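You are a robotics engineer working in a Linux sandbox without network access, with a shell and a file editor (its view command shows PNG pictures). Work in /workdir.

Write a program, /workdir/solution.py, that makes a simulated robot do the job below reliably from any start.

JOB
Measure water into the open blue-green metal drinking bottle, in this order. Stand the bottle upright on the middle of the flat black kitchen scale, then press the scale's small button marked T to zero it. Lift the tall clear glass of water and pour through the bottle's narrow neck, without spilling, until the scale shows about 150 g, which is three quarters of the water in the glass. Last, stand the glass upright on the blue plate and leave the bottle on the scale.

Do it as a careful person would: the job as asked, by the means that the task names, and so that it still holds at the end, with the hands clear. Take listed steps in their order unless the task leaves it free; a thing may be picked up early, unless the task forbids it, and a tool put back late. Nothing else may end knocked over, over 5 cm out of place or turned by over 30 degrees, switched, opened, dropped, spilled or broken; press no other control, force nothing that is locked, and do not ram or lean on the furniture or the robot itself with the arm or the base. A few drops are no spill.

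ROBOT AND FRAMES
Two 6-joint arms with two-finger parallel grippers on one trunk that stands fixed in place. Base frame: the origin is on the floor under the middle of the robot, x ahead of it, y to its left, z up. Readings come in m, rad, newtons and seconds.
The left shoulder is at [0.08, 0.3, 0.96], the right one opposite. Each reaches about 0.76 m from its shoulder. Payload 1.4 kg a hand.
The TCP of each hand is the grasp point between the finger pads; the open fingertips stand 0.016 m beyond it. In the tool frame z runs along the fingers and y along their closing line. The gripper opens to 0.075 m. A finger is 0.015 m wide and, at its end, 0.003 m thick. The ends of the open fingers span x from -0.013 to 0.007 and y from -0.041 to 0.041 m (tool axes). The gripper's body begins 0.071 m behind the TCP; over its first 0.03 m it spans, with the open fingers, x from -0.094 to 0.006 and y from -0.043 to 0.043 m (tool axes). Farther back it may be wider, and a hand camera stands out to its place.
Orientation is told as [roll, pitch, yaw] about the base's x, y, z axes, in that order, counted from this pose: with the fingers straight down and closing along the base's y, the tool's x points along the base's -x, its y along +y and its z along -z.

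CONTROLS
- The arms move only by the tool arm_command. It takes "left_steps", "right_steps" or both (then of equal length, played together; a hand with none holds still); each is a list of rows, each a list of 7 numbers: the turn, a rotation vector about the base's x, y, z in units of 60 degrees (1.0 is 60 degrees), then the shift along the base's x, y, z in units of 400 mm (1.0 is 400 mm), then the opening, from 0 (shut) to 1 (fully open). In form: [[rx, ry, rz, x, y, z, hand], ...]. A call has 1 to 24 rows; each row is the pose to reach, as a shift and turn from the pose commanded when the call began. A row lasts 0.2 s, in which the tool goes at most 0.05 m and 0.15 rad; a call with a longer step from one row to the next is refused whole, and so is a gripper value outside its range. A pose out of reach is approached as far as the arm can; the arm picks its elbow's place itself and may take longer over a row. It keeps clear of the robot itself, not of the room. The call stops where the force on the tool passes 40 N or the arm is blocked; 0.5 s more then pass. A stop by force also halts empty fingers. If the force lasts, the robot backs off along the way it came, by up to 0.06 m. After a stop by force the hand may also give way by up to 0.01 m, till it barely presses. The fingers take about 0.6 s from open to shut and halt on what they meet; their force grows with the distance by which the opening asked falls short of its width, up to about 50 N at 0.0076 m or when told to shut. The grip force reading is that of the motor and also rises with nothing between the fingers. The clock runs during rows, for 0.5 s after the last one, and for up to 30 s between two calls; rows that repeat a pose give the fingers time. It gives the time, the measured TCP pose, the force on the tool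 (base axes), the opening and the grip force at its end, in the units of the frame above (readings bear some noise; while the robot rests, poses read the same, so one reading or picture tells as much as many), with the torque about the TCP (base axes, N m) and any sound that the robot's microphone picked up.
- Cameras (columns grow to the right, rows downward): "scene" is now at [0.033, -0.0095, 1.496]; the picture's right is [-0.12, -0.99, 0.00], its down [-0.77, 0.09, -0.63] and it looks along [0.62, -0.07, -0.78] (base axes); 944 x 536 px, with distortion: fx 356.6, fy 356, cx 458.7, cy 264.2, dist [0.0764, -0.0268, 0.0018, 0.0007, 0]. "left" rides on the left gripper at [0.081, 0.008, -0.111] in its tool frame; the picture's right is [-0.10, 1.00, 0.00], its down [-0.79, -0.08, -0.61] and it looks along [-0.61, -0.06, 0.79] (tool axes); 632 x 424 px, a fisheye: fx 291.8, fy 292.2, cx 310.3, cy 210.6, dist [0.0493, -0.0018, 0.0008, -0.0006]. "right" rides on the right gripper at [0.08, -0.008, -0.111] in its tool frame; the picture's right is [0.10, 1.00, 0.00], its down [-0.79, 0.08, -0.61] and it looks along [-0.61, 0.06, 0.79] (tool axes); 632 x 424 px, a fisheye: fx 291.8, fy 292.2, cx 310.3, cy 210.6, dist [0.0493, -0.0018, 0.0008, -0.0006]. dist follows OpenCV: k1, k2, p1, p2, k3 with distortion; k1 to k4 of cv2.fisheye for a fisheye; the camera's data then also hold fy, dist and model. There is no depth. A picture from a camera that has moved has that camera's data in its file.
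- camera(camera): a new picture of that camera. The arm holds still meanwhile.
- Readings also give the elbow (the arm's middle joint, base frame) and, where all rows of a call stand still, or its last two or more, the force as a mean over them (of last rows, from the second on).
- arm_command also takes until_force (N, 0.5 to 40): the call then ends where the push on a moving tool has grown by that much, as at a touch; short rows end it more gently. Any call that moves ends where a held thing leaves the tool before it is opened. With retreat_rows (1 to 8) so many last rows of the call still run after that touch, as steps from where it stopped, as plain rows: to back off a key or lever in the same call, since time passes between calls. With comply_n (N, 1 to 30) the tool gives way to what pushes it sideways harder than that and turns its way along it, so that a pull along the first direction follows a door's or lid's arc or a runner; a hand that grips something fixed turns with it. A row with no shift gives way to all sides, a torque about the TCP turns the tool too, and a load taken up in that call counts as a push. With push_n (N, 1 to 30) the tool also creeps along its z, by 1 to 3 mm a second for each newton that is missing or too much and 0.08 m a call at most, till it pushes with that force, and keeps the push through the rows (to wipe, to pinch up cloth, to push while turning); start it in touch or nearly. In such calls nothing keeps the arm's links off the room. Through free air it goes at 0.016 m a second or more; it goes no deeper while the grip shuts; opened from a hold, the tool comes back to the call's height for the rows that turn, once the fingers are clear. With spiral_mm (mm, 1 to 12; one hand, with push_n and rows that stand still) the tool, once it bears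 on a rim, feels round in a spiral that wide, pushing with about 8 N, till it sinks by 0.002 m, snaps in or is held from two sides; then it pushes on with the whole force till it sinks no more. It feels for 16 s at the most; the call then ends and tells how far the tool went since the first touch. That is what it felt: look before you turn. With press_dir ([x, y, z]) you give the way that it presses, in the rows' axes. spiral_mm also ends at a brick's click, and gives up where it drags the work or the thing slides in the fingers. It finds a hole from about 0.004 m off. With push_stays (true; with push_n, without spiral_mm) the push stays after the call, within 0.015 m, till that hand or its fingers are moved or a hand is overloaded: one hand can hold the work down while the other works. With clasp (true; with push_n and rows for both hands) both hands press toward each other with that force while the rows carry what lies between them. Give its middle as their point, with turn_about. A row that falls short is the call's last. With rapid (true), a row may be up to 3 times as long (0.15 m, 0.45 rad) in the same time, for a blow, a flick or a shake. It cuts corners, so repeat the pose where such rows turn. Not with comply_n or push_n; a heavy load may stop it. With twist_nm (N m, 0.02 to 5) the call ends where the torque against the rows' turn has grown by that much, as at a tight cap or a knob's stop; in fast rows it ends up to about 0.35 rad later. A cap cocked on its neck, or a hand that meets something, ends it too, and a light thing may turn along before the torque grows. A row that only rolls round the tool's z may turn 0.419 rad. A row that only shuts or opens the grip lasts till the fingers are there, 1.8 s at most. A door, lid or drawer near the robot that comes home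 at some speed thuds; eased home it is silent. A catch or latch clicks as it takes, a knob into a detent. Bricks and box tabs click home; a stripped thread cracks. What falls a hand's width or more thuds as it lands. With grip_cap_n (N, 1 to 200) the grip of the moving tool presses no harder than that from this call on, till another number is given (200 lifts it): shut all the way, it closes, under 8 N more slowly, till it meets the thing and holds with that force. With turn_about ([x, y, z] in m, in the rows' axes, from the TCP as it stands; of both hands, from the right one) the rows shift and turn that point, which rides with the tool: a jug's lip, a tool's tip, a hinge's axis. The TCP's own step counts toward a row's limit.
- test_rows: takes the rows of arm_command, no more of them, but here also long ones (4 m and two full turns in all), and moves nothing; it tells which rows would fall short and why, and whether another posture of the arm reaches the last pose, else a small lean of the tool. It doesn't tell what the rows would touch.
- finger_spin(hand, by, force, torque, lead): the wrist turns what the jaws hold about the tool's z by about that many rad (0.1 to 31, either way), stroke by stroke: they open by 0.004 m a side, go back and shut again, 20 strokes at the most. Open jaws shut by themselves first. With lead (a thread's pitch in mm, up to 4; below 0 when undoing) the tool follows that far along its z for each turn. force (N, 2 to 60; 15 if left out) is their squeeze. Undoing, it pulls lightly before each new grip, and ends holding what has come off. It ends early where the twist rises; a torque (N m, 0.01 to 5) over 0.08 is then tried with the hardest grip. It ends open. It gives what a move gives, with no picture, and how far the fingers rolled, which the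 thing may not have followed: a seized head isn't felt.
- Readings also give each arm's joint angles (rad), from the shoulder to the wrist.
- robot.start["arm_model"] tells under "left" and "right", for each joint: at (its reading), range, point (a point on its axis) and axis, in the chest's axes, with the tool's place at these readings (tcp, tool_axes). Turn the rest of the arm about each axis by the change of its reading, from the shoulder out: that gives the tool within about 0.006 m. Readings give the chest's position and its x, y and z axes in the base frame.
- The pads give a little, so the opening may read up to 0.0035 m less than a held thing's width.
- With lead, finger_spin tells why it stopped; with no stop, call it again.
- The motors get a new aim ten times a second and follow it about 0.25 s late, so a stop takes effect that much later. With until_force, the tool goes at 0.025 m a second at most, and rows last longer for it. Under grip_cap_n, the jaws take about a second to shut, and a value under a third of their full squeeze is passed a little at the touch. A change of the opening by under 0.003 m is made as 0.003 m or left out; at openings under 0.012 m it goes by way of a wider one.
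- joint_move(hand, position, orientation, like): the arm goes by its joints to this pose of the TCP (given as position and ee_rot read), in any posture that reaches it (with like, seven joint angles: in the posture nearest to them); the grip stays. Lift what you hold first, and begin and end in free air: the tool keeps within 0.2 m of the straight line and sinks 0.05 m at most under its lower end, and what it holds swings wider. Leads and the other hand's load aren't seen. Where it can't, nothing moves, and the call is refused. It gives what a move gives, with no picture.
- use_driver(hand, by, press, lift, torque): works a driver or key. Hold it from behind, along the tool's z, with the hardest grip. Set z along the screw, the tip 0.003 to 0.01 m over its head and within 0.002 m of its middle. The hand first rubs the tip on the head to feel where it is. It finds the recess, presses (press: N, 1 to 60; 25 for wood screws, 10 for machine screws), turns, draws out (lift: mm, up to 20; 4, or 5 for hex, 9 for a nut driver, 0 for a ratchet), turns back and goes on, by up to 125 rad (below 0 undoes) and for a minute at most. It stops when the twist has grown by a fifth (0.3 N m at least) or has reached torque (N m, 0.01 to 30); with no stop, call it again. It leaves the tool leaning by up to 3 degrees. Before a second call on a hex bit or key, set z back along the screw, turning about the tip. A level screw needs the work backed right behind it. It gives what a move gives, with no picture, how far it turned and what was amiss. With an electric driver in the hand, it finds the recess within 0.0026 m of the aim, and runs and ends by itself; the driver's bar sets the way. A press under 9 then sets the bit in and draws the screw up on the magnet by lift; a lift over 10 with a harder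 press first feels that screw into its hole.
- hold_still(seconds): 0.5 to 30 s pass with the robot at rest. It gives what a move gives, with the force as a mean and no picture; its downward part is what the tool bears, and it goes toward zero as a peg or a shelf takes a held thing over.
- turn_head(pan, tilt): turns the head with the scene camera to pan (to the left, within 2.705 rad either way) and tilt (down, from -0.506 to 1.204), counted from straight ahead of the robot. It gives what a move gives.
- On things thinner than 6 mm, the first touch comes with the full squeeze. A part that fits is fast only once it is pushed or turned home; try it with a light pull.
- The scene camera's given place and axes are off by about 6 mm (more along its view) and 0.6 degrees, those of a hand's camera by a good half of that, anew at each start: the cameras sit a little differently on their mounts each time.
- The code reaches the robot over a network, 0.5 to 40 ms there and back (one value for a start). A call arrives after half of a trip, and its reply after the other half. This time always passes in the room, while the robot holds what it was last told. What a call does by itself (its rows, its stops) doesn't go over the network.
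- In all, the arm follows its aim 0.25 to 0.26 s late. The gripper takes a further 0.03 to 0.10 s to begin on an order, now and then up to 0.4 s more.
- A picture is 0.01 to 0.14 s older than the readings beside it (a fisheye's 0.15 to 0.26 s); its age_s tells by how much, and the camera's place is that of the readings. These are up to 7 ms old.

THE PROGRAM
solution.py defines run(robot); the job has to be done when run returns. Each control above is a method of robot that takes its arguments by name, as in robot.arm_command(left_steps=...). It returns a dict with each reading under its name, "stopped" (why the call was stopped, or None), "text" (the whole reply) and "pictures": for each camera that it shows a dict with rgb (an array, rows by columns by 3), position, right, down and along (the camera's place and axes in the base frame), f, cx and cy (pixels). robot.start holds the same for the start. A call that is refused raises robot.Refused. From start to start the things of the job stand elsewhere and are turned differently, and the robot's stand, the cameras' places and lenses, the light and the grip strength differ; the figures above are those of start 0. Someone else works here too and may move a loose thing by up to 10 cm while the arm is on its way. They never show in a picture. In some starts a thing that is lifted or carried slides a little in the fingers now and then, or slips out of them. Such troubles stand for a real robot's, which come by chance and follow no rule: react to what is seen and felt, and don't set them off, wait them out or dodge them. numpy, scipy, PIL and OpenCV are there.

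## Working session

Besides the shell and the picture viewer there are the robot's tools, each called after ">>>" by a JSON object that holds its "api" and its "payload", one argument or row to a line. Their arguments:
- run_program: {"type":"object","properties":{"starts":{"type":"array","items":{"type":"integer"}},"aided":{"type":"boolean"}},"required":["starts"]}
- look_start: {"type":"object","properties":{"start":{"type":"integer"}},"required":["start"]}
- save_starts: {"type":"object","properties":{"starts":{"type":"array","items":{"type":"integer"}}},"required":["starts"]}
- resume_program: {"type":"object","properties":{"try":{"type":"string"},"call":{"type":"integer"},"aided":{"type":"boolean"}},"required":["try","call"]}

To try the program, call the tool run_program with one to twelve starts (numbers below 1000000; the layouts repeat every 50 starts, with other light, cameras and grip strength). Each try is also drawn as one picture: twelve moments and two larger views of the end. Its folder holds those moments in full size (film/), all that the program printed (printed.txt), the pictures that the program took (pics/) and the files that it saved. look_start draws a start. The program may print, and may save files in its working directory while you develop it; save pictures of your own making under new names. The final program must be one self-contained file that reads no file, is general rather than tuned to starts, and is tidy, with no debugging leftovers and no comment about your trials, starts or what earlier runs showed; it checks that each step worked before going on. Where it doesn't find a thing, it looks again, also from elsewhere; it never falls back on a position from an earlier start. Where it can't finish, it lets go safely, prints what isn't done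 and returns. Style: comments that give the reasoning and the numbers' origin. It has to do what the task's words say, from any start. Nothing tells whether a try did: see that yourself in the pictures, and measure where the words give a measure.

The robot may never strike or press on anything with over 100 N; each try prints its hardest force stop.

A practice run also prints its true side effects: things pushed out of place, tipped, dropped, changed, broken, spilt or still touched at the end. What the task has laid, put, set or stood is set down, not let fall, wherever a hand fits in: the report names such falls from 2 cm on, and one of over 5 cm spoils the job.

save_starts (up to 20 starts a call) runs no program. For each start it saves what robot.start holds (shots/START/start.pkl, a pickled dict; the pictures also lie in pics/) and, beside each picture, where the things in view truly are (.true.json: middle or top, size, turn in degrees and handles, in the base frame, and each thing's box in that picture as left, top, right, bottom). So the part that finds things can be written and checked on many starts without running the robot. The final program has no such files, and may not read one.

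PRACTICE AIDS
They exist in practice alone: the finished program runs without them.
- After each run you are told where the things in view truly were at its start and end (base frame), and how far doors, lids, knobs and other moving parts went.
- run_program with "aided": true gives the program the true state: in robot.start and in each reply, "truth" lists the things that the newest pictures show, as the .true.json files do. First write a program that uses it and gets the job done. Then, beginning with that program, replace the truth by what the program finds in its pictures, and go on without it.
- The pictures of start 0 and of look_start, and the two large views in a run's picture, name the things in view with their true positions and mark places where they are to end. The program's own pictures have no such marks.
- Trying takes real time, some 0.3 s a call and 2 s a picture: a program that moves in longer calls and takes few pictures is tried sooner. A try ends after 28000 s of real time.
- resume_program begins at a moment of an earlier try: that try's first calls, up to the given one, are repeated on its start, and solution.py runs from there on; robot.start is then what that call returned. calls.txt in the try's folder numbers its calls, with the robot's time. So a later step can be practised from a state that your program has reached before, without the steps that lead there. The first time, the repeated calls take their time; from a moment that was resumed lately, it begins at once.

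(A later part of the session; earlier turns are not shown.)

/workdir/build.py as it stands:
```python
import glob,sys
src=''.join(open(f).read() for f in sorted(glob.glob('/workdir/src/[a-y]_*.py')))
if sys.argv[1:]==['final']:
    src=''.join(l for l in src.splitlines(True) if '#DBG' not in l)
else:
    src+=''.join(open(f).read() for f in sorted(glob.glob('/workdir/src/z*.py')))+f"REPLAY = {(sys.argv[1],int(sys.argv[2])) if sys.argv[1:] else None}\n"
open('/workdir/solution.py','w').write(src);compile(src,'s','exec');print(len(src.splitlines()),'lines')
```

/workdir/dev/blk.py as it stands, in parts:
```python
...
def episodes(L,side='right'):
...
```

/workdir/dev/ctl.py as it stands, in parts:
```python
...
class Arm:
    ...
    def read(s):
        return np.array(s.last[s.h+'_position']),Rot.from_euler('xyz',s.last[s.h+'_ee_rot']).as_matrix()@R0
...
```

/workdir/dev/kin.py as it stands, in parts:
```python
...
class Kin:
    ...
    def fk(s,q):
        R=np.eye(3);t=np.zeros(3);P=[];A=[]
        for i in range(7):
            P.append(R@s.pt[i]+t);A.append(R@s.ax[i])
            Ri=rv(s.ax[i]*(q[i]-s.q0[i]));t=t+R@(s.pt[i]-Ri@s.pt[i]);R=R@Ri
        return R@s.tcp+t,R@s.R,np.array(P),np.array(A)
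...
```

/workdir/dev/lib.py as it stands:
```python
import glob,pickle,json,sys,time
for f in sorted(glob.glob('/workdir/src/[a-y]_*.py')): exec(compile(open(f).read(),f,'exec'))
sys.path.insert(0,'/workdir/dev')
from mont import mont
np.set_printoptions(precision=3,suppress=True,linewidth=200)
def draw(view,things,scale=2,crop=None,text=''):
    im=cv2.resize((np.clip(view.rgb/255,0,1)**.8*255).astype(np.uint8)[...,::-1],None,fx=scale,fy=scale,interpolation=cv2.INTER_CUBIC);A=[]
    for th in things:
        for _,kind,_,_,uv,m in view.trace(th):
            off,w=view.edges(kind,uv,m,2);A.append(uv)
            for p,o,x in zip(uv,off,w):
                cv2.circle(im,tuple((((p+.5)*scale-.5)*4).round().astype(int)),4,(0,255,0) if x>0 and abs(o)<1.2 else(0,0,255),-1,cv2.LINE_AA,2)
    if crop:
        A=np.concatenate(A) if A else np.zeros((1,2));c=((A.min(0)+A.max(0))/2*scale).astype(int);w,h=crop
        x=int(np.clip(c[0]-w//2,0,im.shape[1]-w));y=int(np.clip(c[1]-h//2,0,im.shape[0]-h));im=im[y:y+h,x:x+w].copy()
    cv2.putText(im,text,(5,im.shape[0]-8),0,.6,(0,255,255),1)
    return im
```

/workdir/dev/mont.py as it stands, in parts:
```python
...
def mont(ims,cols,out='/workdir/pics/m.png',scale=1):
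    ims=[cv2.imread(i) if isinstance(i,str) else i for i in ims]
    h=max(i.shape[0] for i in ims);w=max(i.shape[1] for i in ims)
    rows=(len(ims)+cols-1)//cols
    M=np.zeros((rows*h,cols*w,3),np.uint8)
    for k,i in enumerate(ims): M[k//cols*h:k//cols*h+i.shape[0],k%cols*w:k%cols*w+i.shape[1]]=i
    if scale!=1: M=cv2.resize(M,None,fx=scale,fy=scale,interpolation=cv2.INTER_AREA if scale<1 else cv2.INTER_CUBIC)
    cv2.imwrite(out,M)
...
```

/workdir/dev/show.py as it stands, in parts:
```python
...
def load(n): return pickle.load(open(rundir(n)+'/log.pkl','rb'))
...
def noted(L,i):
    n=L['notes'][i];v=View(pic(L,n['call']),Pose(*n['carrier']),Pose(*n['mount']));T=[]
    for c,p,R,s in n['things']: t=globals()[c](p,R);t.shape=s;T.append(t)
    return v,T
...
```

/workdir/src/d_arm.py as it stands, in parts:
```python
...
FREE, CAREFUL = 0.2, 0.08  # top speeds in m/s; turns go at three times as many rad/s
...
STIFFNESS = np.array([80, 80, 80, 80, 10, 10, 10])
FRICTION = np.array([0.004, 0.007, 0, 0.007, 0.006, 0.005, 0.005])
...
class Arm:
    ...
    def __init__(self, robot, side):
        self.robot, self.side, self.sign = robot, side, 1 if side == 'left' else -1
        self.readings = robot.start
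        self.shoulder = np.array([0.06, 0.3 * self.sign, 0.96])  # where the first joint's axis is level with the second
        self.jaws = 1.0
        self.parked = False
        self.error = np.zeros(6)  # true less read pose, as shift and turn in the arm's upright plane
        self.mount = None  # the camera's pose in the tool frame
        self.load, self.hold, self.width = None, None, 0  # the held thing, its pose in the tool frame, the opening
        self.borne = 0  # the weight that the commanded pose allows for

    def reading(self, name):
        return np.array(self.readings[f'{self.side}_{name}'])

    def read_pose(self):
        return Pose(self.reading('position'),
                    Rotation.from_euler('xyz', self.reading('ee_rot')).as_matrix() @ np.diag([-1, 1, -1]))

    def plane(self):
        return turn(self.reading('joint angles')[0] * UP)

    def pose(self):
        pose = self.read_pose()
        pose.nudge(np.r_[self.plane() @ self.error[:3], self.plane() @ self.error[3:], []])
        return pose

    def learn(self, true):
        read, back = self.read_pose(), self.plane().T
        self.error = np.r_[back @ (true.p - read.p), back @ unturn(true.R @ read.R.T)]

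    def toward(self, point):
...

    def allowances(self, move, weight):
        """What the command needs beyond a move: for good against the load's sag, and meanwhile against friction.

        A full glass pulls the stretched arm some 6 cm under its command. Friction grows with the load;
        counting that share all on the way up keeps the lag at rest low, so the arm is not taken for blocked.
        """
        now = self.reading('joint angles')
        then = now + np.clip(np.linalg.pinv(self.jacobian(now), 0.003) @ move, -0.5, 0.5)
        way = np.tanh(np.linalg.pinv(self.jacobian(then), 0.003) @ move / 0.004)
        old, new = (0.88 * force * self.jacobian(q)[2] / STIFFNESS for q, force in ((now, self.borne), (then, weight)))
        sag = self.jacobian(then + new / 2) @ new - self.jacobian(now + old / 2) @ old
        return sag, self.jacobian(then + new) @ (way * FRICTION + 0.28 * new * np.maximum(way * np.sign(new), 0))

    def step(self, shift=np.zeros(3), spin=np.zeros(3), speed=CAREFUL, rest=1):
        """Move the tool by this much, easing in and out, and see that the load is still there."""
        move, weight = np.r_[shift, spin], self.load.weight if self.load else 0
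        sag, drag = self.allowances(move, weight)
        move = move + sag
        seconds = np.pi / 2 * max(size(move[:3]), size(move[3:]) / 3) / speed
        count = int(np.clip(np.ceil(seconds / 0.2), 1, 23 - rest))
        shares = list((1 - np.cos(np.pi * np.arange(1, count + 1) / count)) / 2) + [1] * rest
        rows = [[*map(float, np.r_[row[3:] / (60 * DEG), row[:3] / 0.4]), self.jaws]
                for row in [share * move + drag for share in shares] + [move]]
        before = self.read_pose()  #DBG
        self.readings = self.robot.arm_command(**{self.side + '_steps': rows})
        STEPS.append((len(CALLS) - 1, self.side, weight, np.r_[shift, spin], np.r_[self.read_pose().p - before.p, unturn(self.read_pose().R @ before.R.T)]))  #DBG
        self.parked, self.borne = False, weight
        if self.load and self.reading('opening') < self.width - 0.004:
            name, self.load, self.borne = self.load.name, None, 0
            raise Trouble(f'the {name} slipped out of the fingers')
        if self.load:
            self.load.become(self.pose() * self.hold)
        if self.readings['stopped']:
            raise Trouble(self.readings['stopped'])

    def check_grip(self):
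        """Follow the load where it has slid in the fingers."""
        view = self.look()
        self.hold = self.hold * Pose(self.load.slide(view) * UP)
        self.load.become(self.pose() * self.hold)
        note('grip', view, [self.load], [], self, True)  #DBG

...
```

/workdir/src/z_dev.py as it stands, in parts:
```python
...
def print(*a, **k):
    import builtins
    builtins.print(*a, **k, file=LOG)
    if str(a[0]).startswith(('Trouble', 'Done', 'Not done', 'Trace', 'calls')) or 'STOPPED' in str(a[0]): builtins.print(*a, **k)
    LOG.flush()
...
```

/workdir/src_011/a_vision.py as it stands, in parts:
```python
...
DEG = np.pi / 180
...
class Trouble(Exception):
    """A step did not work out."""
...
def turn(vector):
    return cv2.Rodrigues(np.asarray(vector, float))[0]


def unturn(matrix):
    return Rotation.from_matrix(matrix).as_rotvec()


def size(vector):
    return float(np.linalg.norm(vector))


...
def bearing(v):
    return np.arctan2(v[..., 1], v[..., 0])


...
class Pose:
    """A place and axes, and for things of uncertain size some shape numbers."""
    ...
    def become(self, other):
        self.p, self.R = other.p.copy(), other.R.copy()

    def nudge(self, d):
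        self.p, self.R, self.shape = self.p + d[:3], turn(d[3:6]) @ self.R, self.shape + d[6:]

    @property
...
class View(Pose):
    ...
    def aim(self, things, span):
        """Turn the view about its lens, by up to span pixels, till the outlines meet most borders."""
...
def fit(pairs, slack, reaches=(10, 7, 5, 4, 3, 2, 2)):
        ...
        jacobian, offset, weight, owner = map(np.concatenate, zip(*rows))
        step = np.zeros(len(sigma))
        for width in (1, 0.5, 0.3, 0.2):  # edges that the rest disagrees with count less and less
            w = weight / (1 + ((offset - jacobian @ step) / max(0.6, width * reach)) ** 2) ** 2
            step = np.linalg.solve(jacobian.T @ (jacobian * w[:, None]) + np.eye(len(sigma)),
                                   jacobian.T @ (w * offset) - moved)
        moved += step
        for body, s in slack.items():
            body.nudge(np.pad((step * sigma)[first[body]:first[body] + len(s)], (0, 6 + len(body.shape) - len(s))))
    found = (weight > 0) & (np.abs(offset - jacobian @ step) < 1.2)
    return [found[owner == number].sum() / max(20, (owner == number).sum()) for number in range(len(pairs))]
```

```bash
cd /workdir && cat dev/tau.py dev/kin.py dev/show.py | head -120; cat dev/band.py; ls runs/019_start0 runs/014_start6
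```

```text
import sys;sys.path.insert(0,'dev')
from kin import *
np.set_printoptions(precision=2,suppress=True,linewidth=200)
st=pickle.load(open('shots/0/start.pkl','rb'))
K={h:Kin(st['arm_model'][h],np.array(st['chest position'])) for h in('left','right')}
for l in pickle.load(open(sys.argv[1]+'/log.pkl','rb')):
    h=l['cam']
    if h=='scene':continue
    r=l['read'];p,R,P,A=K[h].fk(np.array(r[h+'_joint angles']))
    F=np.array(r[h+'_contact_force']);M=np.array(r[h+'_moment'])
    tau=(A*(M+np.cross(p-P,F))).sum(1);lev=np.cross(p-P[4],[0,0,1])@A[4]
    print(f"{l['tag']:12s}",F,M,'tau',tau[[0,1,3,4,5,6]],'Fz4 %.2f'%(tau[4]/lev),'fk-read',(p-r[h+'_position'])*1000,r[h+'_ee_rot'])
print(r['text'][:600])
import numpy as np, pickle
from scipy.spatial.transform import Rotation as Rot
R0=np.diag([-1.,1,-1])
def rv(v): return Rot.from_rotvec(v).as_matrix()
def logr(R): return Rot.from_matrix(R).as_rotvec()
def att(yaw,down,roll=0):
    return Rot.from_euler('ZYX',[yaw,down,roll]).as_matrix()@np.array([[0,0,1.],[0,1,0],[-1,0,0]])
class Kin:
    def __init__(s,m,chest):
        s.q0=np.array(m['at']);s.rng=np.array(m['range']);s.pt=np.array(m['point'])+chest;s.ax=np.array(m['axis'])
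        s.tcp=np.array(m['tcp'])+chest;s.R=np.array(m['tool_axes']).T
    def fk(s,q):
        R=np.eye(3);t=np.zeros(3);P=[];A=[]
        for i in range(7):
            P.append(R@s.pt[i]+t);A.append(R@s.ax[i])
            Ri=rv(s.ax[i]*(q[i]-s.q0[i]));t=t+R@(s.pt[i]-Ri@s.pt[i]);R=R@Ri
        return R@s.tcp+t,R@s.R,np.array(P),np.array(A)
    def ik(s,p,R,q=None):
        q=(s.q0 if q is None else q).copy()
        for it in range(60):
            pp,RR,P,A=s.fk(q)
            e=np.r_[p-pp,0.3*logr(R@RR.T)]
            if np.linalg.norm(e)<1e-4:break
            J=np.vstack([np.cross(A,pp-P).T,0.3*A.T])
            d=J.T@np.linalg.solve(J@J.T+1e-4*np.eye(6),e)
            d*=min(1,0.4/np.abs(d).max())
            q=np.clip(q+d,s.rng[:,0],s.rng[:,1])
        m=np.minimum(q-s.rng[:,0],s.rng[:,1]-q);m[2]=9
        return q,np.linalg.norm(e),m
if __name__=='__main__':
    st=pickle.load(open('shots/0/start.pkl','rb'))
    K={h:Kin(st['arm_model'][h],np.array(st['chest position'])) for h in('left','right')}
    k=K['right']
    np.set_printoptions(precision=2,suppress=True,linewidth=200)
    print(np.linalg.norm(k.pt[3]-k.pt[1]),np.linalg.norm(k.pt[4]-k.pt[3]),k.pt[5]-k.pt[4],k.tcp-k.pt[4])
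    for z in (0.99,1.05,1.10,1.15):
      print('z',z)
      for dn in (0,10,20,30,45,60,75):
        ok=[r for r in np.arange(0.15,0.82,0.01) if (lambda o:o[1]<1e-3 and o[2].min()>0.05)(k.ik(np.array([0.06+r,-0.3,z]),att(0,np.radians(dn))))]
        print(dn,np.round([min(ok),max(ok)],2))
import sys;sys.path.insert(0,'/workdir/dev')
from lib import *
import os
def rundir(n):
    n=str(n).split('s');return glob.glob(f'/workdir/runs/{int(n[0]):03d}_start'+(n[1] if n[1:] else '*'))[0]
def load(n): return pickle.load(open(rundir(n)+'/log.pkl','rb'))
def pic(L,k):
    p=L['calls'][k][2]['pictures'][L['calls'][k][1]['camera']];return {**p,'rgb':cv2.imdecode(p['rgb'],1)}
def noted(L,i):
    n=L['notes'][i];v=View(pic(L,n['call']),Pose(*n['carrier']),Pose(*n['mount']));T=[]
    for c,p,R,s in n['things']: t=globals()[c](p,R);t.shape=s;T.append(t)
    return v,T
if __name__=='__main__':
    cols,scale=int(sys.argv[1]),float(sys.argv[2]);o=[];cache={}
    for a in sys.argv[3:]:   # run:note[r]
        r,i=a.split(':');L=cache.setdefault(r,None) or load(r);cache[r]=L;raw=i.endswith('r');i=int(i.rstrip('r'))
        v,T=noted(L,i);tx=f"{a} {L['notes'][i]['tag']}"
        if v.fisheye: o.append(draw(v,[] if raw else T,1,None,tx))
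        else:
            im=draw(v,[] if raw else T,2);c=(v.project(np.mean([t.p for t in T],0)+[0,0,.06])*2).astype(int)
            x=int(np.clip(c[0]-316,0,im.shape[1]-632));y=int(np.clip(c[1]-212,0,im.shape[0]-424));im=im[y:y+424,x:x+632].copy();cv2.putText(im,tx,(5,415),0,.6,(0,255,255),1);o.append(im)
    mont(o,cols,scale=scale)
import sys;sys.path.insert(0,'/workdir/dev')
from blk import *
KS=np.array([80,80,80,80,10,10,10]);J6=[0,1,3,4,5,6]
ims=[np.full((340,400,3),255,np.uint8) for _ in J6]
def xy(x,y): return int(200+x*3),int(170-y*3)
for im in ims:
    for v in range(-60,61,10):
        c=(0,0,0) if v==0 else (220,220,220);cv2.line(im,xy(v,-60),xy(v,60),c);cv2.line(im,xy(-70,v),xy(70,v),c)
for run,c in zip(sys.argv[1:],[(0,0,255),(0,160,0),(255,0,0),(0,0,0),(200,0,200),(0,150,200)]):
    L=load(run);st=L['calls'][0][2];K=Kin(st['arm_model']['right'],np.array(st['chest position']))
    W={s[0]:s for s in L['steps']};O=episodes(L);pq=None;D=[]
    for o in O:
        q=o['q']
        if o['k'] in W and not o['stopped'] and pq is not None and W[o['k']][2]>0 and o['n']>2:
            p,R,P,A=K.fk(q);J=np.vstack([np.cross(A,p-P).T,A.T]);nom=W[o['k']][2]*J[2]/KS
            e=o['rows'][-2]-o['rows'][-1];e=np.r_[e[3:6]*.4,e[:3]*60*DEG]
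            Ji=np.linalg.pinv(J,.003)
            D.append((nom,o['dq']+Ji@e,q-pq,Ji@W[o['k']][3],o['dq']))
        pq=q
    D=np.array(D)*1000
    for im,j in zip(ims,J6):
        for x,y in zip(np.clip(D[:,2,j],-60,60),D[:,1,j]-D[:,0,j]): cv2.circle(im,xy(x,y),3,c,-1)
        cv2.putText(im,f'j{j}',(5,20),0,.7,(0,0,0),1)
    print(run,'nominal',np.median(D[:,0],0).round(0))
cv2.imwrite('pics/m.png',np.vstack([np.hstack(ims[:3]),np.hstack(ims[3:])]))
runs/014_start6:
calls.txt
film
film.png
log.pkl
notes.txt
pics
printed.txt
solution.py

runs/019_start0:
calls.txt
film
film.png
notes.txt
printed.txt
solution.py
```

```bash
cd /workdir && cat > dev/lag3.py <<'E'
import sys;sys.path.insert(0,'/workdir/dev')
from blk import *
KS=np.array([80,80,80,80,10,10,10]);I=[0,1,3,4,5,6]
L=load(sys.argv[1]);side='right';st=L['calls'][0][2];K=Kin(st['arm_model'][side],np.array(st['chest position']))
O=episodes(L);W={s[0]:s for s in L['steps']}
for o in O[int(sys.argv[2]):int(sys.argv[3])]:
    p,R,P,A=K.fk(o['q']);J=np.vstack([np.cross(A,p-P).T,A.T]);tau=J.T@np.r_[o['F'],o['M']]
    print(o['k'],'dq',np.round(o['dq'][I]*1000).astype(int),'tau/K',np.round(-tau[I]/KS[I]*1000).astype(int),'nom',np.round(W[o['k']][2]*J[2][I]/KS[I]*1000).astype(int),'ang',round(size(o['ang'])/DEG,1),round(size(o['lag'])*1000))
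E
python3 dev/lag3.py 14s6 0 70
```

```text
90 dq [0 0 0 0 0 0] tau/K [0 2 0 4 1 8] nom [0 0 0 0 0 0] ang 0.0 0
91 dq [  3 -14 -19 -79   0   1] tau/K [ -4 -13 -19 -68   3   1] nom [  0 -15 -24 -90  -6   0] ang 6.3 30
92 dq [  1 -17 -13 -99  -7   3] tau/K [ -2 -10 -15 -55   3  -5] nom [  0 -15 -25 -89  -7   0] ang 7.3 33
95 dq [  1 -17 -22 -81 -15  -2] tau/K [  3 -19 -10 -36 -43   5] nom [  0 -19 -23 -81 -10   1] ang 7.0 32
97 dq [  5 -22 -14 -78 -10  -3] tau/K [ -12  -29  -38 -123   39   -9] nom [  0 -23 -21 -69 -14   1] ang 6.8 29
99 dq [  5 -43 -14 -71 -10  -6] tau/K [  5 -30 -19 -48 -53  12] nom [  0 -24 -22 -67 -17   1] ang 7.7 37
101 dq [  5 -27 -17 -75 -11  -7] tau/K [  4 -20 -19 -65 -23  -6] nom [  0 -24 -22 -69 -16   0] ang 7.2 32
104 dq [  4 -31 -17 -76 -11 -12] tau/K [  8 -23 -18 -54 -42  -9] nom [  0 -24 -23 -71 -20  -4] ang 7.7 35
106 dq [  5 -38  -6 -96  -3 -13] tau/K [ 13 -27 -14 -26 -62   1] nom [  0 -25 -23 -75 -19  -7] ang 8.6 38
108 dq [  6 -30 -17 -96  -4 -11] tau/K [  2 -27 -18 -47 -31  -9] nom [  0 -24 -23 -78 -17  -7] ang 8.7 40
111 dq [   6  -28  -12 -112    5  -16] tau/K [   0  -34  -41 -177   -6  -35] nom [  0 -26 -24 -85 -11 -11] ang 9.2 44
113 dq [   8  -33   -3 -119   18  -19] tau/K [  1 -24 -23 -93   0 -27] nom [  0 -27 -25 -89  -7 -12] ang 9.4 45
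116 dq [   6  -35    1 -124   22  -23] tau/K [ -2 -23 -14 -40  14 -19] nom [  0 -29 -25 -91   0 -14] ang 9.5 47
118 dq [   9  -41   -7 -115   27  -20] tau/K [  10  -40  -41 -168  -13  -36] nom [  0 -29 -25 -91   1 -14] ang 9.7 52
120 dq [   6  -44  -11 -113   24  -21] tau/K [   4  -49  -62 -295    1  -62] nom [  0 -29 -25 -91   2 -14] ang 10.0 54
122 dq [   4  -47  -10 -112   24  -21] tau/K [  3 -24  -8   6   2  -8] nom [  0 -29 -25 -91   2 -14] ang 10.1 56
125 dq [   3  -38    2 -127   23  -23] tau/K [  6 -26 -20 -68  -6 -22] nom [  0 -29 -24 -91   2 -14] ang 9.7 48
127 dq [   2  -33   -4 -120   19  -24] tau/K [   2  -42  -37 -142    5  -36] nom [  0 -29 -25 -91   2 -14] ang 9.4 47
130 dq [   5  -32   -1 -124   23  -23] tau/K [ -2 -18 -13 -45  16 -22] nom [  0 -29 -24 -91   3 -15] ang 9.4 46
133 dq [   7  -32    1 -126   27  -18] tau/K [  -6  -31  -39 -188   21  -47] nom [  0 -29 -24 -91   4 -15] ang 9.2 46
136 dq [   9  -32   -4 -120   33  -23] tau/K [ -1 -15  -7  -7  14 -19] nom [  0 -29 -24 -91   5 -15] ang 9.3 47
139 dq [   8  -32   -8 -115   32  -22] tau/K [  3 -19  -6   6   6 -11] nom [  0 -29 -24 -90   6 -16] ang 9.2 48
142 dq [   6  -35   -3 -119   31  -26] tau/K [   9  -47  -57 -268   -9  -64] nom [  0 -28 -23 -87   6 -15] ang 9.3 47
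145 dq [   5  -37   -1 -103   29  -24] tau/K [  1 -30 -19 -45  16 -21] nom [  0 -27 -23 -84   7 -15] ang 8.3 44
148 dq [   7  -39   -1 -108   30  -23] tau/K [  3 -29 -23 -80   9 -26] nom [  0 -25 -21 -79   7 -14] ang 8.7 46
151 dq [  7 -42   3 -98  28 -18] tau/K [  5 -14   3  56  11  -3] nom [  0 -24 -20 -76   7 -14] ang 8.0 43
157 dq [  5 -40   2 -98  27 -17] tau/K [ -7 -18  -1  43  37  -6] nom [  0 -22 -19 -69   7 -13] ang 7.9 43
163 dq [  8 -42  10 -97  35 -17] tau/K [  3 -30 -22 -68  11 -23] nom [  0 -21 -18 -67   7 -12] ang 7.6 41
169 dq [  9 -36   7 -91  31 -14] tau/K [   1  -26  -27 -111   12  -37] nom [  0 -20 -17 -64   7 -12] ang 7.0 36
175 dq [  2 -28  -2 -78  17 -15] tau/K [ -3 -27 -25 -91  15 -15] nom [  0 -19 -16 -61   1  -9] ang 6.4 33
177 dq [  1 -26  -6 -73  -2  -9] tau/K [  1 -10  -7 -24 -10 -13] nom [  0 -17 -16 -55  -9  -6] ang 6.3 30
179 dq [  1 -19  -1 -58  -4   0] tau/K [  2 -23 -13 -30 -36   7] nom [  0 -16 -15 -49  -9  -1] ang 4.5 19
181 dq [ -1 -15  -5 -50  -8   0] tau/K [  7 -16  -8 -17 -39  16] nom [  0 -16 -15 -46 -10   0] ang 4.1 17
185 dq [  3 -16 -13 -54   0  -2] tau/K [  6 -13 -10 -34 -17  11] nom [  0 -18 -16 -55  -6   0] ang 4.8 24
187 dq [  3 -17  -8 -66  -2   5] tau/K [  2 -10  -4 -15 -11   0] nom [  0 -19 -17 -62  -3   0] ang 5.2 28
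189 dq [  0 -15 -20 -75  -3   8] tau/K [ -3 -23 -23 -95  13  -3] nom [  0 -20 -17 -66  -1   0] ang 6.2 36
191 dq [  4 -20  -8 -75   7   9] tau/K [ -1 -10  -3 -18   3  -4] nom [  0 -21 -17 -67   0   0] ang 6.0 34
194 dq [  3 -20  -9 -76   0   9] tau/K [  4 -10   0  -4 -10   8] nom [  0 -21 -17 -67   0   0] ang 6.0 34
196 dq [  1 -16 -13 -74  -3   7] tau/K [  3 -18 -19 -73  -5   3] nom [  0 -21 -17 -67   0   0] ang 5.9 33
197 dq [  1 -16 -12 -68   3   4] tau/K [  1 -11 -12 -46   0   3] nom [  0 -21 -17 -67   0   0] ang 5.5 32
198 dq [  0 -14 -11 -73   0   5] tau/K [  6 -11  -7 -30 -13   4] nom [  0 -21 -17 -67   0   0] ang 5.6 31
199 dq [ -1 -14  -9 -76  -3   6] tau/K [ -2 -16 -10 -40   5  -2] nom [  0 -21 -17 -67   0   0] ang 5.7 31
200 dq [  0 -11 -15 -73  -2   6] tau/K [  1 -16 -19 -73  -5   0] nom [  0 -21 -17 -67   0   0] ang 5.7 31
201 dq [ -1 -11 -10 -75  -2   6] tau/K [ -6 -10  -9 -36  16  -8] nom [  0 -21 -17 -67   0   0] ang 5.5 29
202 dq [ -2  -7 -12 -66  -3   6] tau/K [  9 -18 -20 -74 -19  10] nom [  0 -21 -17 -67   0   0] ang 4.9 26
203 dq [ -1  -6  -7 -63  -1   6] tau/K [  1  -4   1 -11  -2   1] nom [  0 -21 -17 -67   0   0] ang 4.3 22
204 dq [-1 14  5 -6 -2  6] tau/K [-4  7  5  8 12  1] nom [0 0 0 0 0 0] ang 0.9 9
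205 dq [-1 14  5 -6 -2  6] tau/K [ -1  -5  -3 -14   4  -2] nom [0 0 0 0 0 0] ang 0.9 9
```

```bash
cd /workdir && cat > /tmp/t.py <<'E'
import sys;sys.path.insert(0,'/workdir/dev')
from show import *
import re,collections
C=collections.Counter();K=collections.Counter()
for run in ['14s0','14s4','14s6','14s32','11s0','11s2']:
    try:L=load(run)
    except Exception as e: print(run,e);continue
    for n,kw,r in L['calls']:
        if n!='arm_command':continue
        for k in r:K[k]+=1
        for l in r['text'].splitlines():
            C[re.sub(r'-?\d+\.?\d*','#',l)[:230]]+=1
for l,c in C.most_common():
    if not l.startswith(('left_','right_','chest','clock','head')):print(c,l)
print(K)
E
python3 /tmp/t.py; grep -n "press\|LOST\|Trouble" runs/014_start32/notes.txt | head -20
```

```text
757 right joints allow a turn about the tool's z of: [#, #]
695 stops so far: #
529 left joints allow a turn about the tool's z of: [#, #]
28 stopped in row # (right hand): the arm was blocked; the commanded pose is now the measured one
9 left hand out of reach, approached as far as the arm can: row # (row #: the arm is stretched; short by # m and # rad)
5 heard: click
2 left hand out of reach, approached as far as the arm can: row # (row #: joint # at its end (# is at the shoulder); short by # m and # rad)
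2 right hand out of reach, approached as far as the arm can: row # (row #: joint # at its end (# is at the shoulder); short by # m and # rad)
2 left hand out of reach, approached as far as the arm can: row # (row #: the arm can't take that pose from this posture; short by # m and # rad)
1 stopped in row # (right hand): the held thing left the tool; the commanded pose is now the measured one
Counter({'stopped': 1286, 'text': 1286, 'clock': 1286, 'left_position': 1286, 'left_ee_rot': 1286, 'left_contact_force': 1286, 'left_moment': 1286, 'left_opening': 1286, 'left_grip_force': 1286, 'left_joint angles': 1286, 'left_elbow': 1286, 'right_position': 1286, 'right_ee_rot': 1286, 'right_contact_force': 1286, 'right_moment': 1286, 'right_opening': 1286, 'right_grip_force': 1286, 'right_joint angles': 1286, 'right_elbow': 1286, 'chest position': 1286, 'chest axes': 1286, 'head pan, tilt': 1286, 'truth': 1286, 'pictures': 1286, 'wall': 1286, "right joints allow a turn about the tool's z of": 757, 'stops so far': 695, "left joints allow a turn about the tool's z of": 529, 'left_mean force': 104, 'right_mean force': 104, 'left hand out of reach, approached as far as the arm can': 13, 'stopped in row 2 (right hand)': 10, 'heard': 5, 'stopped in row 4 (right hand)': 5, 'stopped in row 3 (right hand)': 4, 'stopped in row 9 (right hand)': 3, 'stopped in row 10 (right hand)': 2, 'stopped in row 6 (right hand)': 2, 'right hand out of reach, approached as far as the arm can': 2, 'stopped in row 12 (right hand)': 2, 'stopped in row 8 (right hand)': 1})
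45:press [ 0. 35. 90.] 0.66
47:38 c115 LOST [0.32,1.0] err[4.1 2.2 4.6][3.7 -5.5 6. ] sc[5.4 8.6 0. ] bo[2.2 10.3 0.5]
48:Trouble: the left hand does not see the scale where it should be.
50:press [ 0. 35. 90.] 0.66
52:41 c130 LOST [0.31,0.75] err[4.1 2.2 4.6][3.7 -5.5 6. ] sc[5.4 8.6 0. ] bo[5. 10.7 0.5]
53:Trouble: the left hand does not see the scale where it should be.
55:press [ 0. 35. 90.] 0.66
57:44 c146 LOST [0.3,0.7] err[4.1 2.2 4.6][3.7 -5.5 6. ] sc[5.4 8.6 0. ] bo[4.9 10.5 0.5]
58:Trouble: the left hand does not see the scale where it should be.
60:press [ 0. 35. 90.] 0.66
62:47 c161 LOST [0.3,0.7] err[4.1 2.2 4.6][3.7 -5.5 6. ] sc[5.4 8.6 0. ] bo[5.1 10.5 0.5]
63:Trouble: the left hand does not see the scale where it should be.
```

```bash
cd /workdir && cp -r src src_014 && python3 - <<'E'
import re
p='src/d_arm.py';s=open(p).read()
a=s.index('    def allowances(');b=s.index('    def check_grip(')
new='''    def leads(self, move, weight):
        """How far the command has to lead the tool at the end of a move: while it drives, and then at rest.

        A full glass pulls the stretched arm some 5 cm under its command. Friction holds a joint anywhere
        between 0.6 and 1.2 times its reckoned sag, and at the upper end the robot takes the arm for blocked.
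        So the command comes back to the middle for the rest, and owes that much to the next lift.
        """
        now = self.reading('joint angles')
        then = now + np.clip(np.linalg.pinv(self.jacobian(now), 0.003) @ move, -0.5, 0.5)
        old, sag = (force * self.jacobian(q)[2] / STIFFNESS for q, force in ((now, self.borne), (then, weight)))
        jacobian, up = self.jacobian(then + sag / 2), np.sign(sag)
        inverse, sagged = np.linalg.pinv(jacobian, 0.003), self.jacobian(now + old / 2) @ old
        if not self.aim:
            self.aim = self.read_pose().nudged(0.8 * sagged)
        lead = bool(weight) * (self.aim.beyond(self.read_pose()) + 0.88 * (jacobian @ sag - sagged))
        way = np.tanh(inverse @ move / 0.004)
        lifts = np.maximum(way * up, 0)
        paid = lifts * self.owed
        self.owed = np.clip(up * (inverse @ lead - 0.85 * sag) + paid, 0, 0.6 * np.abs(sag))
        lead += jacobian @ (up * (paid - self.owed))
        return lead + jacobian @ (way * FRICTION + lifts * (0.25 * sag + up * self.owed)), lead

    def step(self, shift=np.zeros(3), spin=np.zeros(3), speed=CAREFUL, rest=1):
        """Move the tool by this much, easing in and out, and see that the load is still there."""
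        move, weight = np.r_[shift, spin], self.load.weight if self.load else 0
        goal = self.read_pose().nudged(move)
        drive, final = (goal.nudged(lead).beyond(self.aim) for lead in self.leads(move, weight))
        seconds = np.pi / 2 * max(size(drive[:3]), size(drive[3:]) / 3) / speed
        rest += bool(weight)  # loaded joints creep up to their aim
        count = int(np.clip(np.ceil(seconds / 0.2), 1, 23 - rest))
        shares = list((1 - np.cos(np.pi * np.arange(1, count + 1) / count)) / 2) + [1] * rest
        rows = [[*map(float, np.r_[row[3:] / (60 * DEG), row[:3] / 0.4]), self.jaws]
                for row in [share * drive for share in shares] + [final]]
        before = self.read_pose()  #DBG
        self.readings = self.robot.arm_command(**{self.side + '_steps': rows})
        STEPS.append((len(CALLS) - 1, self.side, weight, np.r_[shift, spin], self.read_pose().beyond(before), self.aim.nudged(final).beyond(self.read_pose()), self.owed))  #DBG
        reset = self.readings['stopped'] or 'out of reach' in self.readings['text']  # the robot chose its own aim
        self.aim = self.aim.nudged(final) if weight and not reset else None
        self.parked, self.borne = False, weight
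        if self.load and self.reading('opening') < self.width - 0.004:
            name, self.load, self.aim, self.borne = self.load.name, None, None, 0
            raise Trouble(f'the {name} slipped out of the fingers')
        if self.load:
            self.load.become(self.pose() * self.hold)
        if self.readings['stopped']:
            raise Trouble(self.readings['stopped'])

'''
s=s[:a]+new+s[b:]
s=s.replace("""        self.borne = 0  # the weight that the commanded pose allows for
""","""        self.aim, self.borne = None, 0  # the commanded pose, and the weight that it allows for
        self.owed = np.zeros(7)  # rad by which each joint's command was let back for the rest
""")
s=s.replace("""        pose = self.read_pose()
        pose.nudge(np.r_[self.plane() @ self.error[:3], self.plane() @ self.error[3:], []])
        return pose
""","""        return self.read_pose().nudged(np.r_[self.plane() @ self.error[:3], self.plane() @ self.error[3:]])
""")
s=s.replace("""        read, back = self.read_pose(), self.plane().T
        self.error = np.r_[back @ (true.p - read.p), back @ unturn(true.R @ read.R.T)]
""","""        self.error = (true.beyond(self.read_pose()).reshape(2, 3) @ self.plane()).ravel()
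""")
open(p,'w').write(s)
p='src/a_vision.py';s=open(p).read()
s=s.replace("""    def nudge(self, d):
        self.p, self.R, self.shape = self.p + d[:3], turn(d[3:6]) @ self.R, self.shape + d[6:]
""","""    def nudged(self, move):
        return Pose(self.p + move[:3], turn(move[3:6]) @ self.R)

    def beyond(self, other):
        \"\"\"The shift and turn that lead here from the other pose.\"\"\"
        return np.r_[self.p - other.p, unturn(self.R @ other.R.T)]
""")
s=s.replace("""            body.nudge(np.pad((step * sigma)[first[body]:first[body] + len(s)], (0, 6 + len(body.shape) - len(s))))
""","""            change = np.pad((step * sigma)[first[body]:first[body] + len(s)], (0, 6 + len(body.shape) - len(s)))
            body.become(body.nudged(change))
            body.shape = body.shape + change[6:]
""")
open(p,'w').write(s)
E
python3 build.py; grep -n "nudge(" -r dev/*.py src | grep -v sol_014; cat dev/lib.py | head -30; python3 dev/show.py 2 1 14s32:38 14s32:38r
```

```text
1202 lines
dev/cal1.py:25:    th=[b,sc,pl,gl];S=slide(v,th,40);ax=v.R@v.mount[1];d=ax@np.array([S[1],-S[0],0])/292;e=v.eye;v.nudge(np.r_[0,0,0,d]);v.p+=e-v.eye
dev/ctl.py:37:    S=slide(v,th,span);d=v.R@v.mount[1]@np.array([S[1],-S[0],0])/292;e=v.eye;v.nudge(np.r_[0,0,0,d]);v.p+=e-v.eye
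dev/vis.py:18:    def nudge(self,d):
dev/vis.py:145:            x=(d*sig)[at[b]];b.nudge(np.r_[x,np.zeros(6+len(b.shape)-len(x))])
import glob,pickle,json,sys,time
for f in sorted(glob.glob('/workdir/src/[a-y]_*.py')): exec(compile(open(f).read(),f,'exec'))
sys.path.insert(0,'/workdir/dev')
from mont import mont
np.set_printoptions(precision=3,suppress=True,linewidth=200)
def draw(view,things,scale=2,crop=None,text=''):
    im=cv2.resize((np.clip(view.rgb/255,0,1)**.8*255).astype(np.uint8)[...,::-1],None,fx=scale,fy=scale,interpolation=cv2.INTER_CUBIC);A=[]
    for th in things:
        for _,kind,_,_,uv,m in view.trace(th):
            off,w=view.edges(kind,uv,m,2);A.append(uv)
            for p,o,x in zip(uv,off,w):
                cv2.circle(im,tuple((((p+.5)*scale-.5)*4).round().astype(int)),4,(0,255,0) if x>0 and abs(o)<1.2 else(0,0,255),-1,cv2.LINE_AA,2)
    if crop:
        A=np.concatenate(A) if A else np.zeros((1,2));c=((A.min(0)+A.max(0))/2*scale).astype(int);w,h=crop
        x=int(np.clip(c[0]-w//2,0,im.shape[1]-w));y=int(np.clip(c[1]-h//2,0,im.shape[0]-h));im=im[y:y+h,x:x+w].copy()
    cv2.putText(im,text,(5,im.shape[0]-8),0,.6,(0,255,255),1)
    return im
```

View /workdir/pics/m.png

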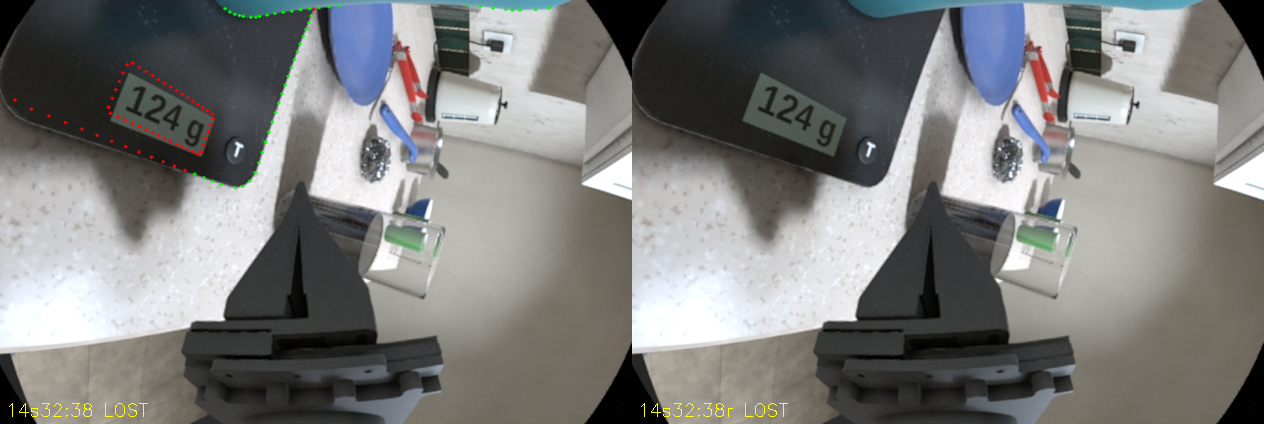

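```bash
cd /workdir && cat > dev/t_sight.py <<'E'
import sys;sys.path.insert(0,'/workdir/dev')
from show import *
np.set_printoptions(precision=1)
def rp(r,side): return Pose(r[side+'_position'],Rotation.from_euler('xyz',r[side+'_ee_rot']).as_matrix()@np.diag([-1,1,-1]))
L=load('14s32')
for i in (38,41):
    v0,T=noted(L,i);k=L['notes'][i]['call']
    r=[c[2] for c in L['calls'][:k] if c[0]=='arm_command'][-1]
    read=rp(r,'left');plane=turn(r['left_joint angles'][0]*UP)
    print('fit',v0.beyond(read)[:3]*1000,v0.beyond(read)[3:]/DEG)
    e=np.r_[np.array([4.1,2.2,4.6])/1000,np.array([3.7,-5.5,6.])*DEG]
    for base,name in ((read.nudged(np.r_[plane@e[:3],plane@e[3:]]),'est'),(read,'read')):
      for d in [np.zeros(6)]+[s*x for x in np.diag([.015,.015,.015,.1,.1,.1])[[0,1,2,5]] for s in(-1,1)]:
        t0=time.time();v=copy.copy(v0);v.become(base);v.become(v.lens*Pose().nudged(d)*v.mount.inverse());o=copy.deepcopy(T[1:]);span=60
        v.aim([T[0]],span)
        sl={v:[min(0.012, 0.0004 * span)] * 3 + [min(0.03, 0.001 * span)] * 3,**{x:.3*np.array(x.slack) for x in o}}
        sh=fit([(v,x) for x in [T[0]]+o],sl,(12,10,7,5,3,2,2))
        print(name,d*100,np.round(sh,2),v.beyond(read)[:3]*1000,v.beyond(read)[3:]/DEG,round(time.time()-t0,2))
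E
python3 dev/t_sight.py; sed -n 1,47p runs/014_start32/notes.txt | cut -c1-170
```

```text
fit [ 3.4 -2.8  3.7] [ 2.1 -6.7  0.7]
est [0. 0. 0. 0. 0. 0.] [0.3 1. ] [ 2.6 -3.5  2.4] [ 1.7 -7.3  1.4] 0.05
est [-1.5 -0.  -0.  -0.  -0.  -0. ] [0.3 1. ] [ 1.  -3.3  0.6] [ 0.6 -8.6  3.2] 0.04
est [1.5 0.  0.  0.  0.  0. ] [0.3 1. ] [ 4.1 -3.1  4.3] [ 2.6 -6.2  0.1] 0.04
est [-0.  -1.5 -0.  -0.  -0.  -0. ] [0.2 0. ] [23.8  1.4  0.9] [ -1.1 -11.2   7.2] 0.05
est [0.  1.5 0.  0.  0.  0. ] [0.3 1. ] [ 1.1 -4.3  0.3] [ 0.7 -8.6  3.5] 0.04
est [-0.  -0.  -1.5 -0.  -0.  -0. ] [0.3 0. ] [-2.  28.2 25.5] [ 1.  -8.   2.4] 0.05
est [0.  0.  1.5 0.  0.  0. ] [0.3 1. ] [ 2.6 -4.1  1.9] [ 1.7 -7.4  1.6] 0.05
est [ -0.  -0.  -0.  -0.  -0. -10.] [0.1 0.1] [10.2  0.5 15.2] [ 2.5  0.1 10.7] 0.04
est [ 0.  0.  0.  0.  0. 10.] [0.3 1. ] [ 2.9 -3.   2.8] [ 1.9 -7.   0.9] 0.05
read [0. 0. 0. 0. 0. 0.] [0.3 1. ] [ 3.  -2.5  3.1] [ 1.9 -6.9  0.8] 0.04
read [-1.5 -0.  -0.  -0.  -0.  -0. ] [0.3 1. ] [ 1.7 -2.9  1.5] [ 1.1 -7.9  2.1] 0.04
read [1.5 0.  0.  0.  0.  0. ] [0.3 1. ] [ 4.6 -2.   5.3] [ 2.8 -5.8 -0.8] 0.04
read [-0.  -1.5 -0.  -0.  -0.  -0. ] [0.3 1. ] [ 4.5 -1.2  5.5] [ 2.7 -5.9 -0.8] 0.04
read [0.  1.5 0.  0.  0.  0. ] [0.3 1. ] [ 1.9 -3.7  1.4] [ 1.2 -7.8  2.2] 0.04
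read [-0.  -0.  -1.5 -0.  -0.  -0. ] [0.3 0.2] [5.5 6.1 4.6] [-1.3 -5.2 -1.4] 0.05
read [0.  0.  1.5 0.  0.  0. ] [0.3 1. ] [ 3.3 -3.   3.1] [ 2.  -6.8  0.6] 0.04
read [ -0.  -0.  -0.  -0.  -0. -10.] [0.1 0.1] [ 13.1 -10.6  -0.4] [-1.1  0.9  6.4] 0.04
read [ 0.  0.  0.  0.  0. 10.] [0.3 1. ] [ 3.7 -2.   4.1] [ 2.3 -6.4 -0.1] 0.04
fit [ 1.  -1.5  6.8] [ 3.2 -7.6  1.7]
est [0. 0. 0. 0. 0. 0.] [0.3 0.9] [ 2.1 -0.6  5.6] [ 1.9 -7.1  1.2] 0.05
est [-1.5 -0.  -0.  -0.  -0.  -0. ] [0.3 0.9] [0.2 1.1 4.4] [ 0.6 -8.4  2.9] 0.05
est [1.5 0.  0.  0.  0.  0. ] [0.3 0.7] [ 1.7 -2.3  8.5] [ 4.4 -7.1  1. ] 0.05
est [-0.  -1.5 -0.  -0.  -0.  -0. ] [0.3 0.8] [3.2 1.8 8. ] [ 2.3 -6.2 -0.1] 0.05
est [0.  1.5 0.  0.  0.  0. ] [0.1 0.1] [-0.9  1.2 13.5] [ 3.  -5.6 10.7] 0.05
est [-0.  -0.  -1.5 -0.  -0.  -0. ] [0.3 0.8] [0.9 2.4 8.5] [ 2.2 -7.4  1.5] 0.05
est [0.  0.  1.5 0.  0.  0. ] [0.3 0.9] [ 2.3 -2.7  3.8] [ 1.9 -7.2  1.3] 0.05
est [ -0.  -0.  -0.  -0.  -0. -10.] [0.1 0.1] [ 8.9  1.7 13.2] [ 1.5  0.9 11.2] 0.05
est [ 0.  0.  0.  0.  0. 10.] [0.3 0.9] [ 2.5 -0.9  5.3] [ 2.1 -6.9  0.6] 0.05
read [0. 0. 0. 0. 0. 0.] [0.3 0.9] [2.6 0.7 6.4] [ 2.  -6.7  0.4] 0.05
read [-1.5 -0.  -0.  -0.  -0.  -0. ] [0.3 0.1] [3.8 6.5 1.5] [-3.5 -6.2  0.2] 0.05
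read [1.5 0.  0.  0.  0.  0. ] [0.3 0.8] [4.4 0.4 8.1] [ 3.  -5.5 -1.1] 0.05
read [-0.  -1.5 -0.  -0.  -0.  -0. ] [0.3 0.8] [4.1 3.1 9.5] [ 2.6 -5.6 -1.1] 0.05
read [0.  1.5 0.  0.  0.  0. ] [0.3 0.9] [ 1.5 -0.5  4.6] [ 1.4 -7.6  1.7] 0.05
read [-0.  -0.  -1.5 -0.  -0.  -0. ] [0.3 0.8] [2.8 3.8 8.9] [ 1.9 -6.4  0.1] 0.05
read [0.  0.  1.5 0.  0.  0. ] [0.3 0.1] [ 4.4 -8.4 -4.5] [-0.6 -6.3  0. ] 0.04
read [ -0.  -0.  -0.  -0.  -0. -10.] [0.1 0.1] [14.  -7.8  0.1] [-2.   2.8  7.4] 0.04
read [ 0.  0.  0.  0.  0. 10.] [0.3 0.8] [3.5 0.6 7.1] [ 2.5 -6.1 -0.5] 0.05
left mount 0.92 [ 2.6  4.3 -0.9] [-0.4 -0.1  0.2]
right mount 0.97 [ 1.6 -1.6  4.4] [ 0.  -0.2 -0. ]
0 c10 survey [[0.87,0.41],[0.81,0.19],[0.87,0.52],[0.99,0.35]] bl[8.7 9.4 0. ] bo[2.1 6. 0.5] gl[6.3 7.5 0. ]
pick bottle yaw off 0 cost 0.0
1 c12 follow [0.9,0.43] bo[2. 6.1 0.5]
2 c13 sight [0.97] err[-5. 4.8 2.1][4.6 -4.3 1.2] bo[2.1 6. 0.5]
3 c16 follow [0.9,0.47] bo[2. 6.1 0.5]
4 c17 sight [0.95] err[-3.5 4.5 2.9][5. -4.2 1.8] bo[2.1 6. 0.5]
5 c19 sight [0.92] err[-3.4 4. 3.6][5. -4. 2.1] bo[2.1 6. 0.5]
6 c22 sight [0.7] err[-2.6 6.2 3.7][4.9 -4. 3.1] bo[2.1 6. 0.5]
7 c28 grip [] bo[1.3 4.9 -0. ]t0.2/1 [0.9, 0.47]
8 c29 follow [0.87,0.39] sc[5.4 8.5 0. ]
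9 c31 grip [] bo[1.8 4.7 0.1]t0.4/1 [0.9, 0.47]
10 c33 grip [] bo[-0.4 4.1 0.3]t1.0/0 [0.9, 0.47]
11 c35 grip [] bo[-1.8 4.3 1.8]t1.7/1 [0.9, 0.47]
12 c37 grip [] bo[-4.2 4.6 2. ]t1.5/2 [0.9, 0.47]
13 c39 grip [] bo[-5.5 3.2 3.7]t0.6/3 [0.9, 0.47]
14 c40 follow [0.72,0.29] sc[5.6 8.4 0. ]
15 c42 grip [] bo[-5.6 3.4 3.4]t0.3/4 [0.9, 0.47]
 sank [10, 5, 5, 5] 
16 c54 survey [[0.81,0.37],[0.94,0.17],[0.98],[0.93,0.39]] bl[8.8 9.5 0. ] bo[6.1 8. 0.5] gl[6.2 7.5 0. ]
pick bottle yaw off 0 cost 4.04
17 c57 follow [0.98] bo[6. 8. 0.5]
18 c58 sight [0.96] err[-0.3 0.7 7.4][3.8 -5.1 3. ] bo[6.1 8. 0.5]
19 c60 follow [0.81,0.34] bo[6. 8. 0.5]
20 c61 sight [0.94] err[1.1 1.8 5.9][3.7 -5.2 4.3] bo[6.1 8. 0.5]
21 c63 sight [0.87] err[3.5 2. 5.4][3.7 -5.4 5.3] bo[6.1 8. 0.5]
22 c65 sight [0.79] err[4.1 2.2 4.6][3.7 -5.5 6. ] bo[6.1 8. 0.5]
23 c73 grip [] bo[0.8 7.6 -0.6]t0.0/1 [0.81, 0.34]
24 c75 grip [] bo[1.2 7.4 1. ]t0.5/1 [0.81, 0.34]
25 c77 grip [] bo[0.8 5.9 1.7]t0.9/2 [0.81, 0.34]
26 c79 grip [] bo[0.7 6.1 1.3]t0.3/1 [0.81, 0.34]
27 c81 grip [] bo[0.6 5.9 1.4]t0.4/1 [0.81, 0.34]
28 c83 grip [] bo[0.5 6.2 0.9]t0.2/1 [0.81, 0.34]
 short [ 6.7 -3.2  7.6] [ 0.   0.2 -0.1]
29 c84 follow [0.72,0.31] sc[5.5 8.4 0. ]
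30 c86 grip [] bo[2.9 3.4 1.3]t0.7/2 [0.81, 0.34]
31 c87 follow [0.81,0.34] sc[5.5 8.4 0. ]
32 c89 grip [] bo[2.3 3. 2. ]t1.5/1 [0.81, 0.34]
33 c91 grip [] bo[3.1 3.1 1.9]t1.1/2 [0.81, 0.34]
34 c93 grip [] bo[3.1 4.7 1. ]t0.8/1 [0.81, 0.34]
35 c95 grip [] bo[2.4 2.9 1.1]t0.1/1 [0.81, 0.34]
 sank [15, 8, 2, 2, 2] 
36 c109 survey [[0.81,0.37],[0.94,0.19],[0.96,0.53],[0.93,0.39]] bl[8.8 9.5 0. ] bo[5.7 8.5 0.5] gl[6.2 7.5 0. ]
press [ 0. 35. 90.] 0.66
37 c113 follow [0.2,0.2] sc[53.9 92.4 0. ]
38 c115 LOST [0.32,1.0] err[4.1 2.2 4.6][3.7 -5.5 6. ] sc[5.4 8.6 0. ] bo[2.2 10.3 0.5]
```

```bash
cd /workdir && cat > dev/t_sight.py <<'E'
import sys;sys.path.insert(0,'/workdir/dev')
from show import *
np.set_printoptions(precision=1)
def rp(r,side): return Pose(r[side+'_position'],Rotation.from_euler('xyz',r[side+'_ee_rot']).as_matrix()@np.diag([-1,1,-1]))
L=load('14s32');O=[]
print([t for t in L['calls'][109][2]['truth'] if t['name'] in('kitchen scale','drinking bottle')])
for i in (38,41):
    v0,T=noted(L,i);k=L['notes'][i]['call'];print(T[0].p*1000,bearing(T[0].R[:,0])/DEG,T[1].p*1000)
    r=[c[2] for c in L['calls'][:k] if c[0]=='arm_command'][-1]
    read=rp(r,'left');best=[]
    rng=np.random.default_rng(0)
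    for j in range(60):
        d=rng.normal(size=6)*([.012]*3+[.05]*3)
        v=copy.copy(v0);v.become(v.lens*Pose().nudged(d)*v.mount.inverse());span=60
        v.aim([T[0]],span)
        sl={v:[min(0.012, 0.0004 * span)] * 3 + [min(0.03, 0.001 * span)] * 3}
        sh=fit([(v,T[0])],sl,(12,10,7,5,3,2,2));best.append((sh[0],j,v))
    best.sort(reverse=True);print([round(float(b[0]),2) for b in best[:20]]);v=best[0][2]
    print(v.beyond(read)[:3]*1000,v.beyond(read)[3:]/DEG);O.append(draw(v,T,1))
mont(O,2)
E
python3 dev/t_sight.py
```

```text
[{'name': 'drinking bottle', 'centre': [0.699, -0.05, 1.025], 'size': [0.068, 0.067, 0.195], 'yaw': -40.0, 'tilt': 0, 'foot_top_z': [0.928, 1.123]}]
[685.4 -41.4 910. ] 0.8643619885995747 [701.2 -39.7 928. ]
[0.34, 0.34, 0.33, 0.33, 0.33, 0.33, 0.33, 0.33, 0.33, 0.33, 0.33, 0.33, 0.33, 0.33, 0.32, 0.32, 0.32, 0.32, 0.32, 0.32]
[5.  9.8 9.9] [ 0.3 -5.3 -1.4]
[685.4 -41.4 910. ] 0.8671464037089782 [704.  -39.3 928. ]
[0.35, 0.35, 0.35, 0.34, 0.34, 0.33, 0.33, 0.33, 0.33, 0.33, 0.33, 0.33, 0.33, 0.33, 0.33, 0.32, 0.32, 0.32, 0.32, 0.32]
[ 3.2 10.8 13.2] [ 1.3 -6.  -0.6]
```

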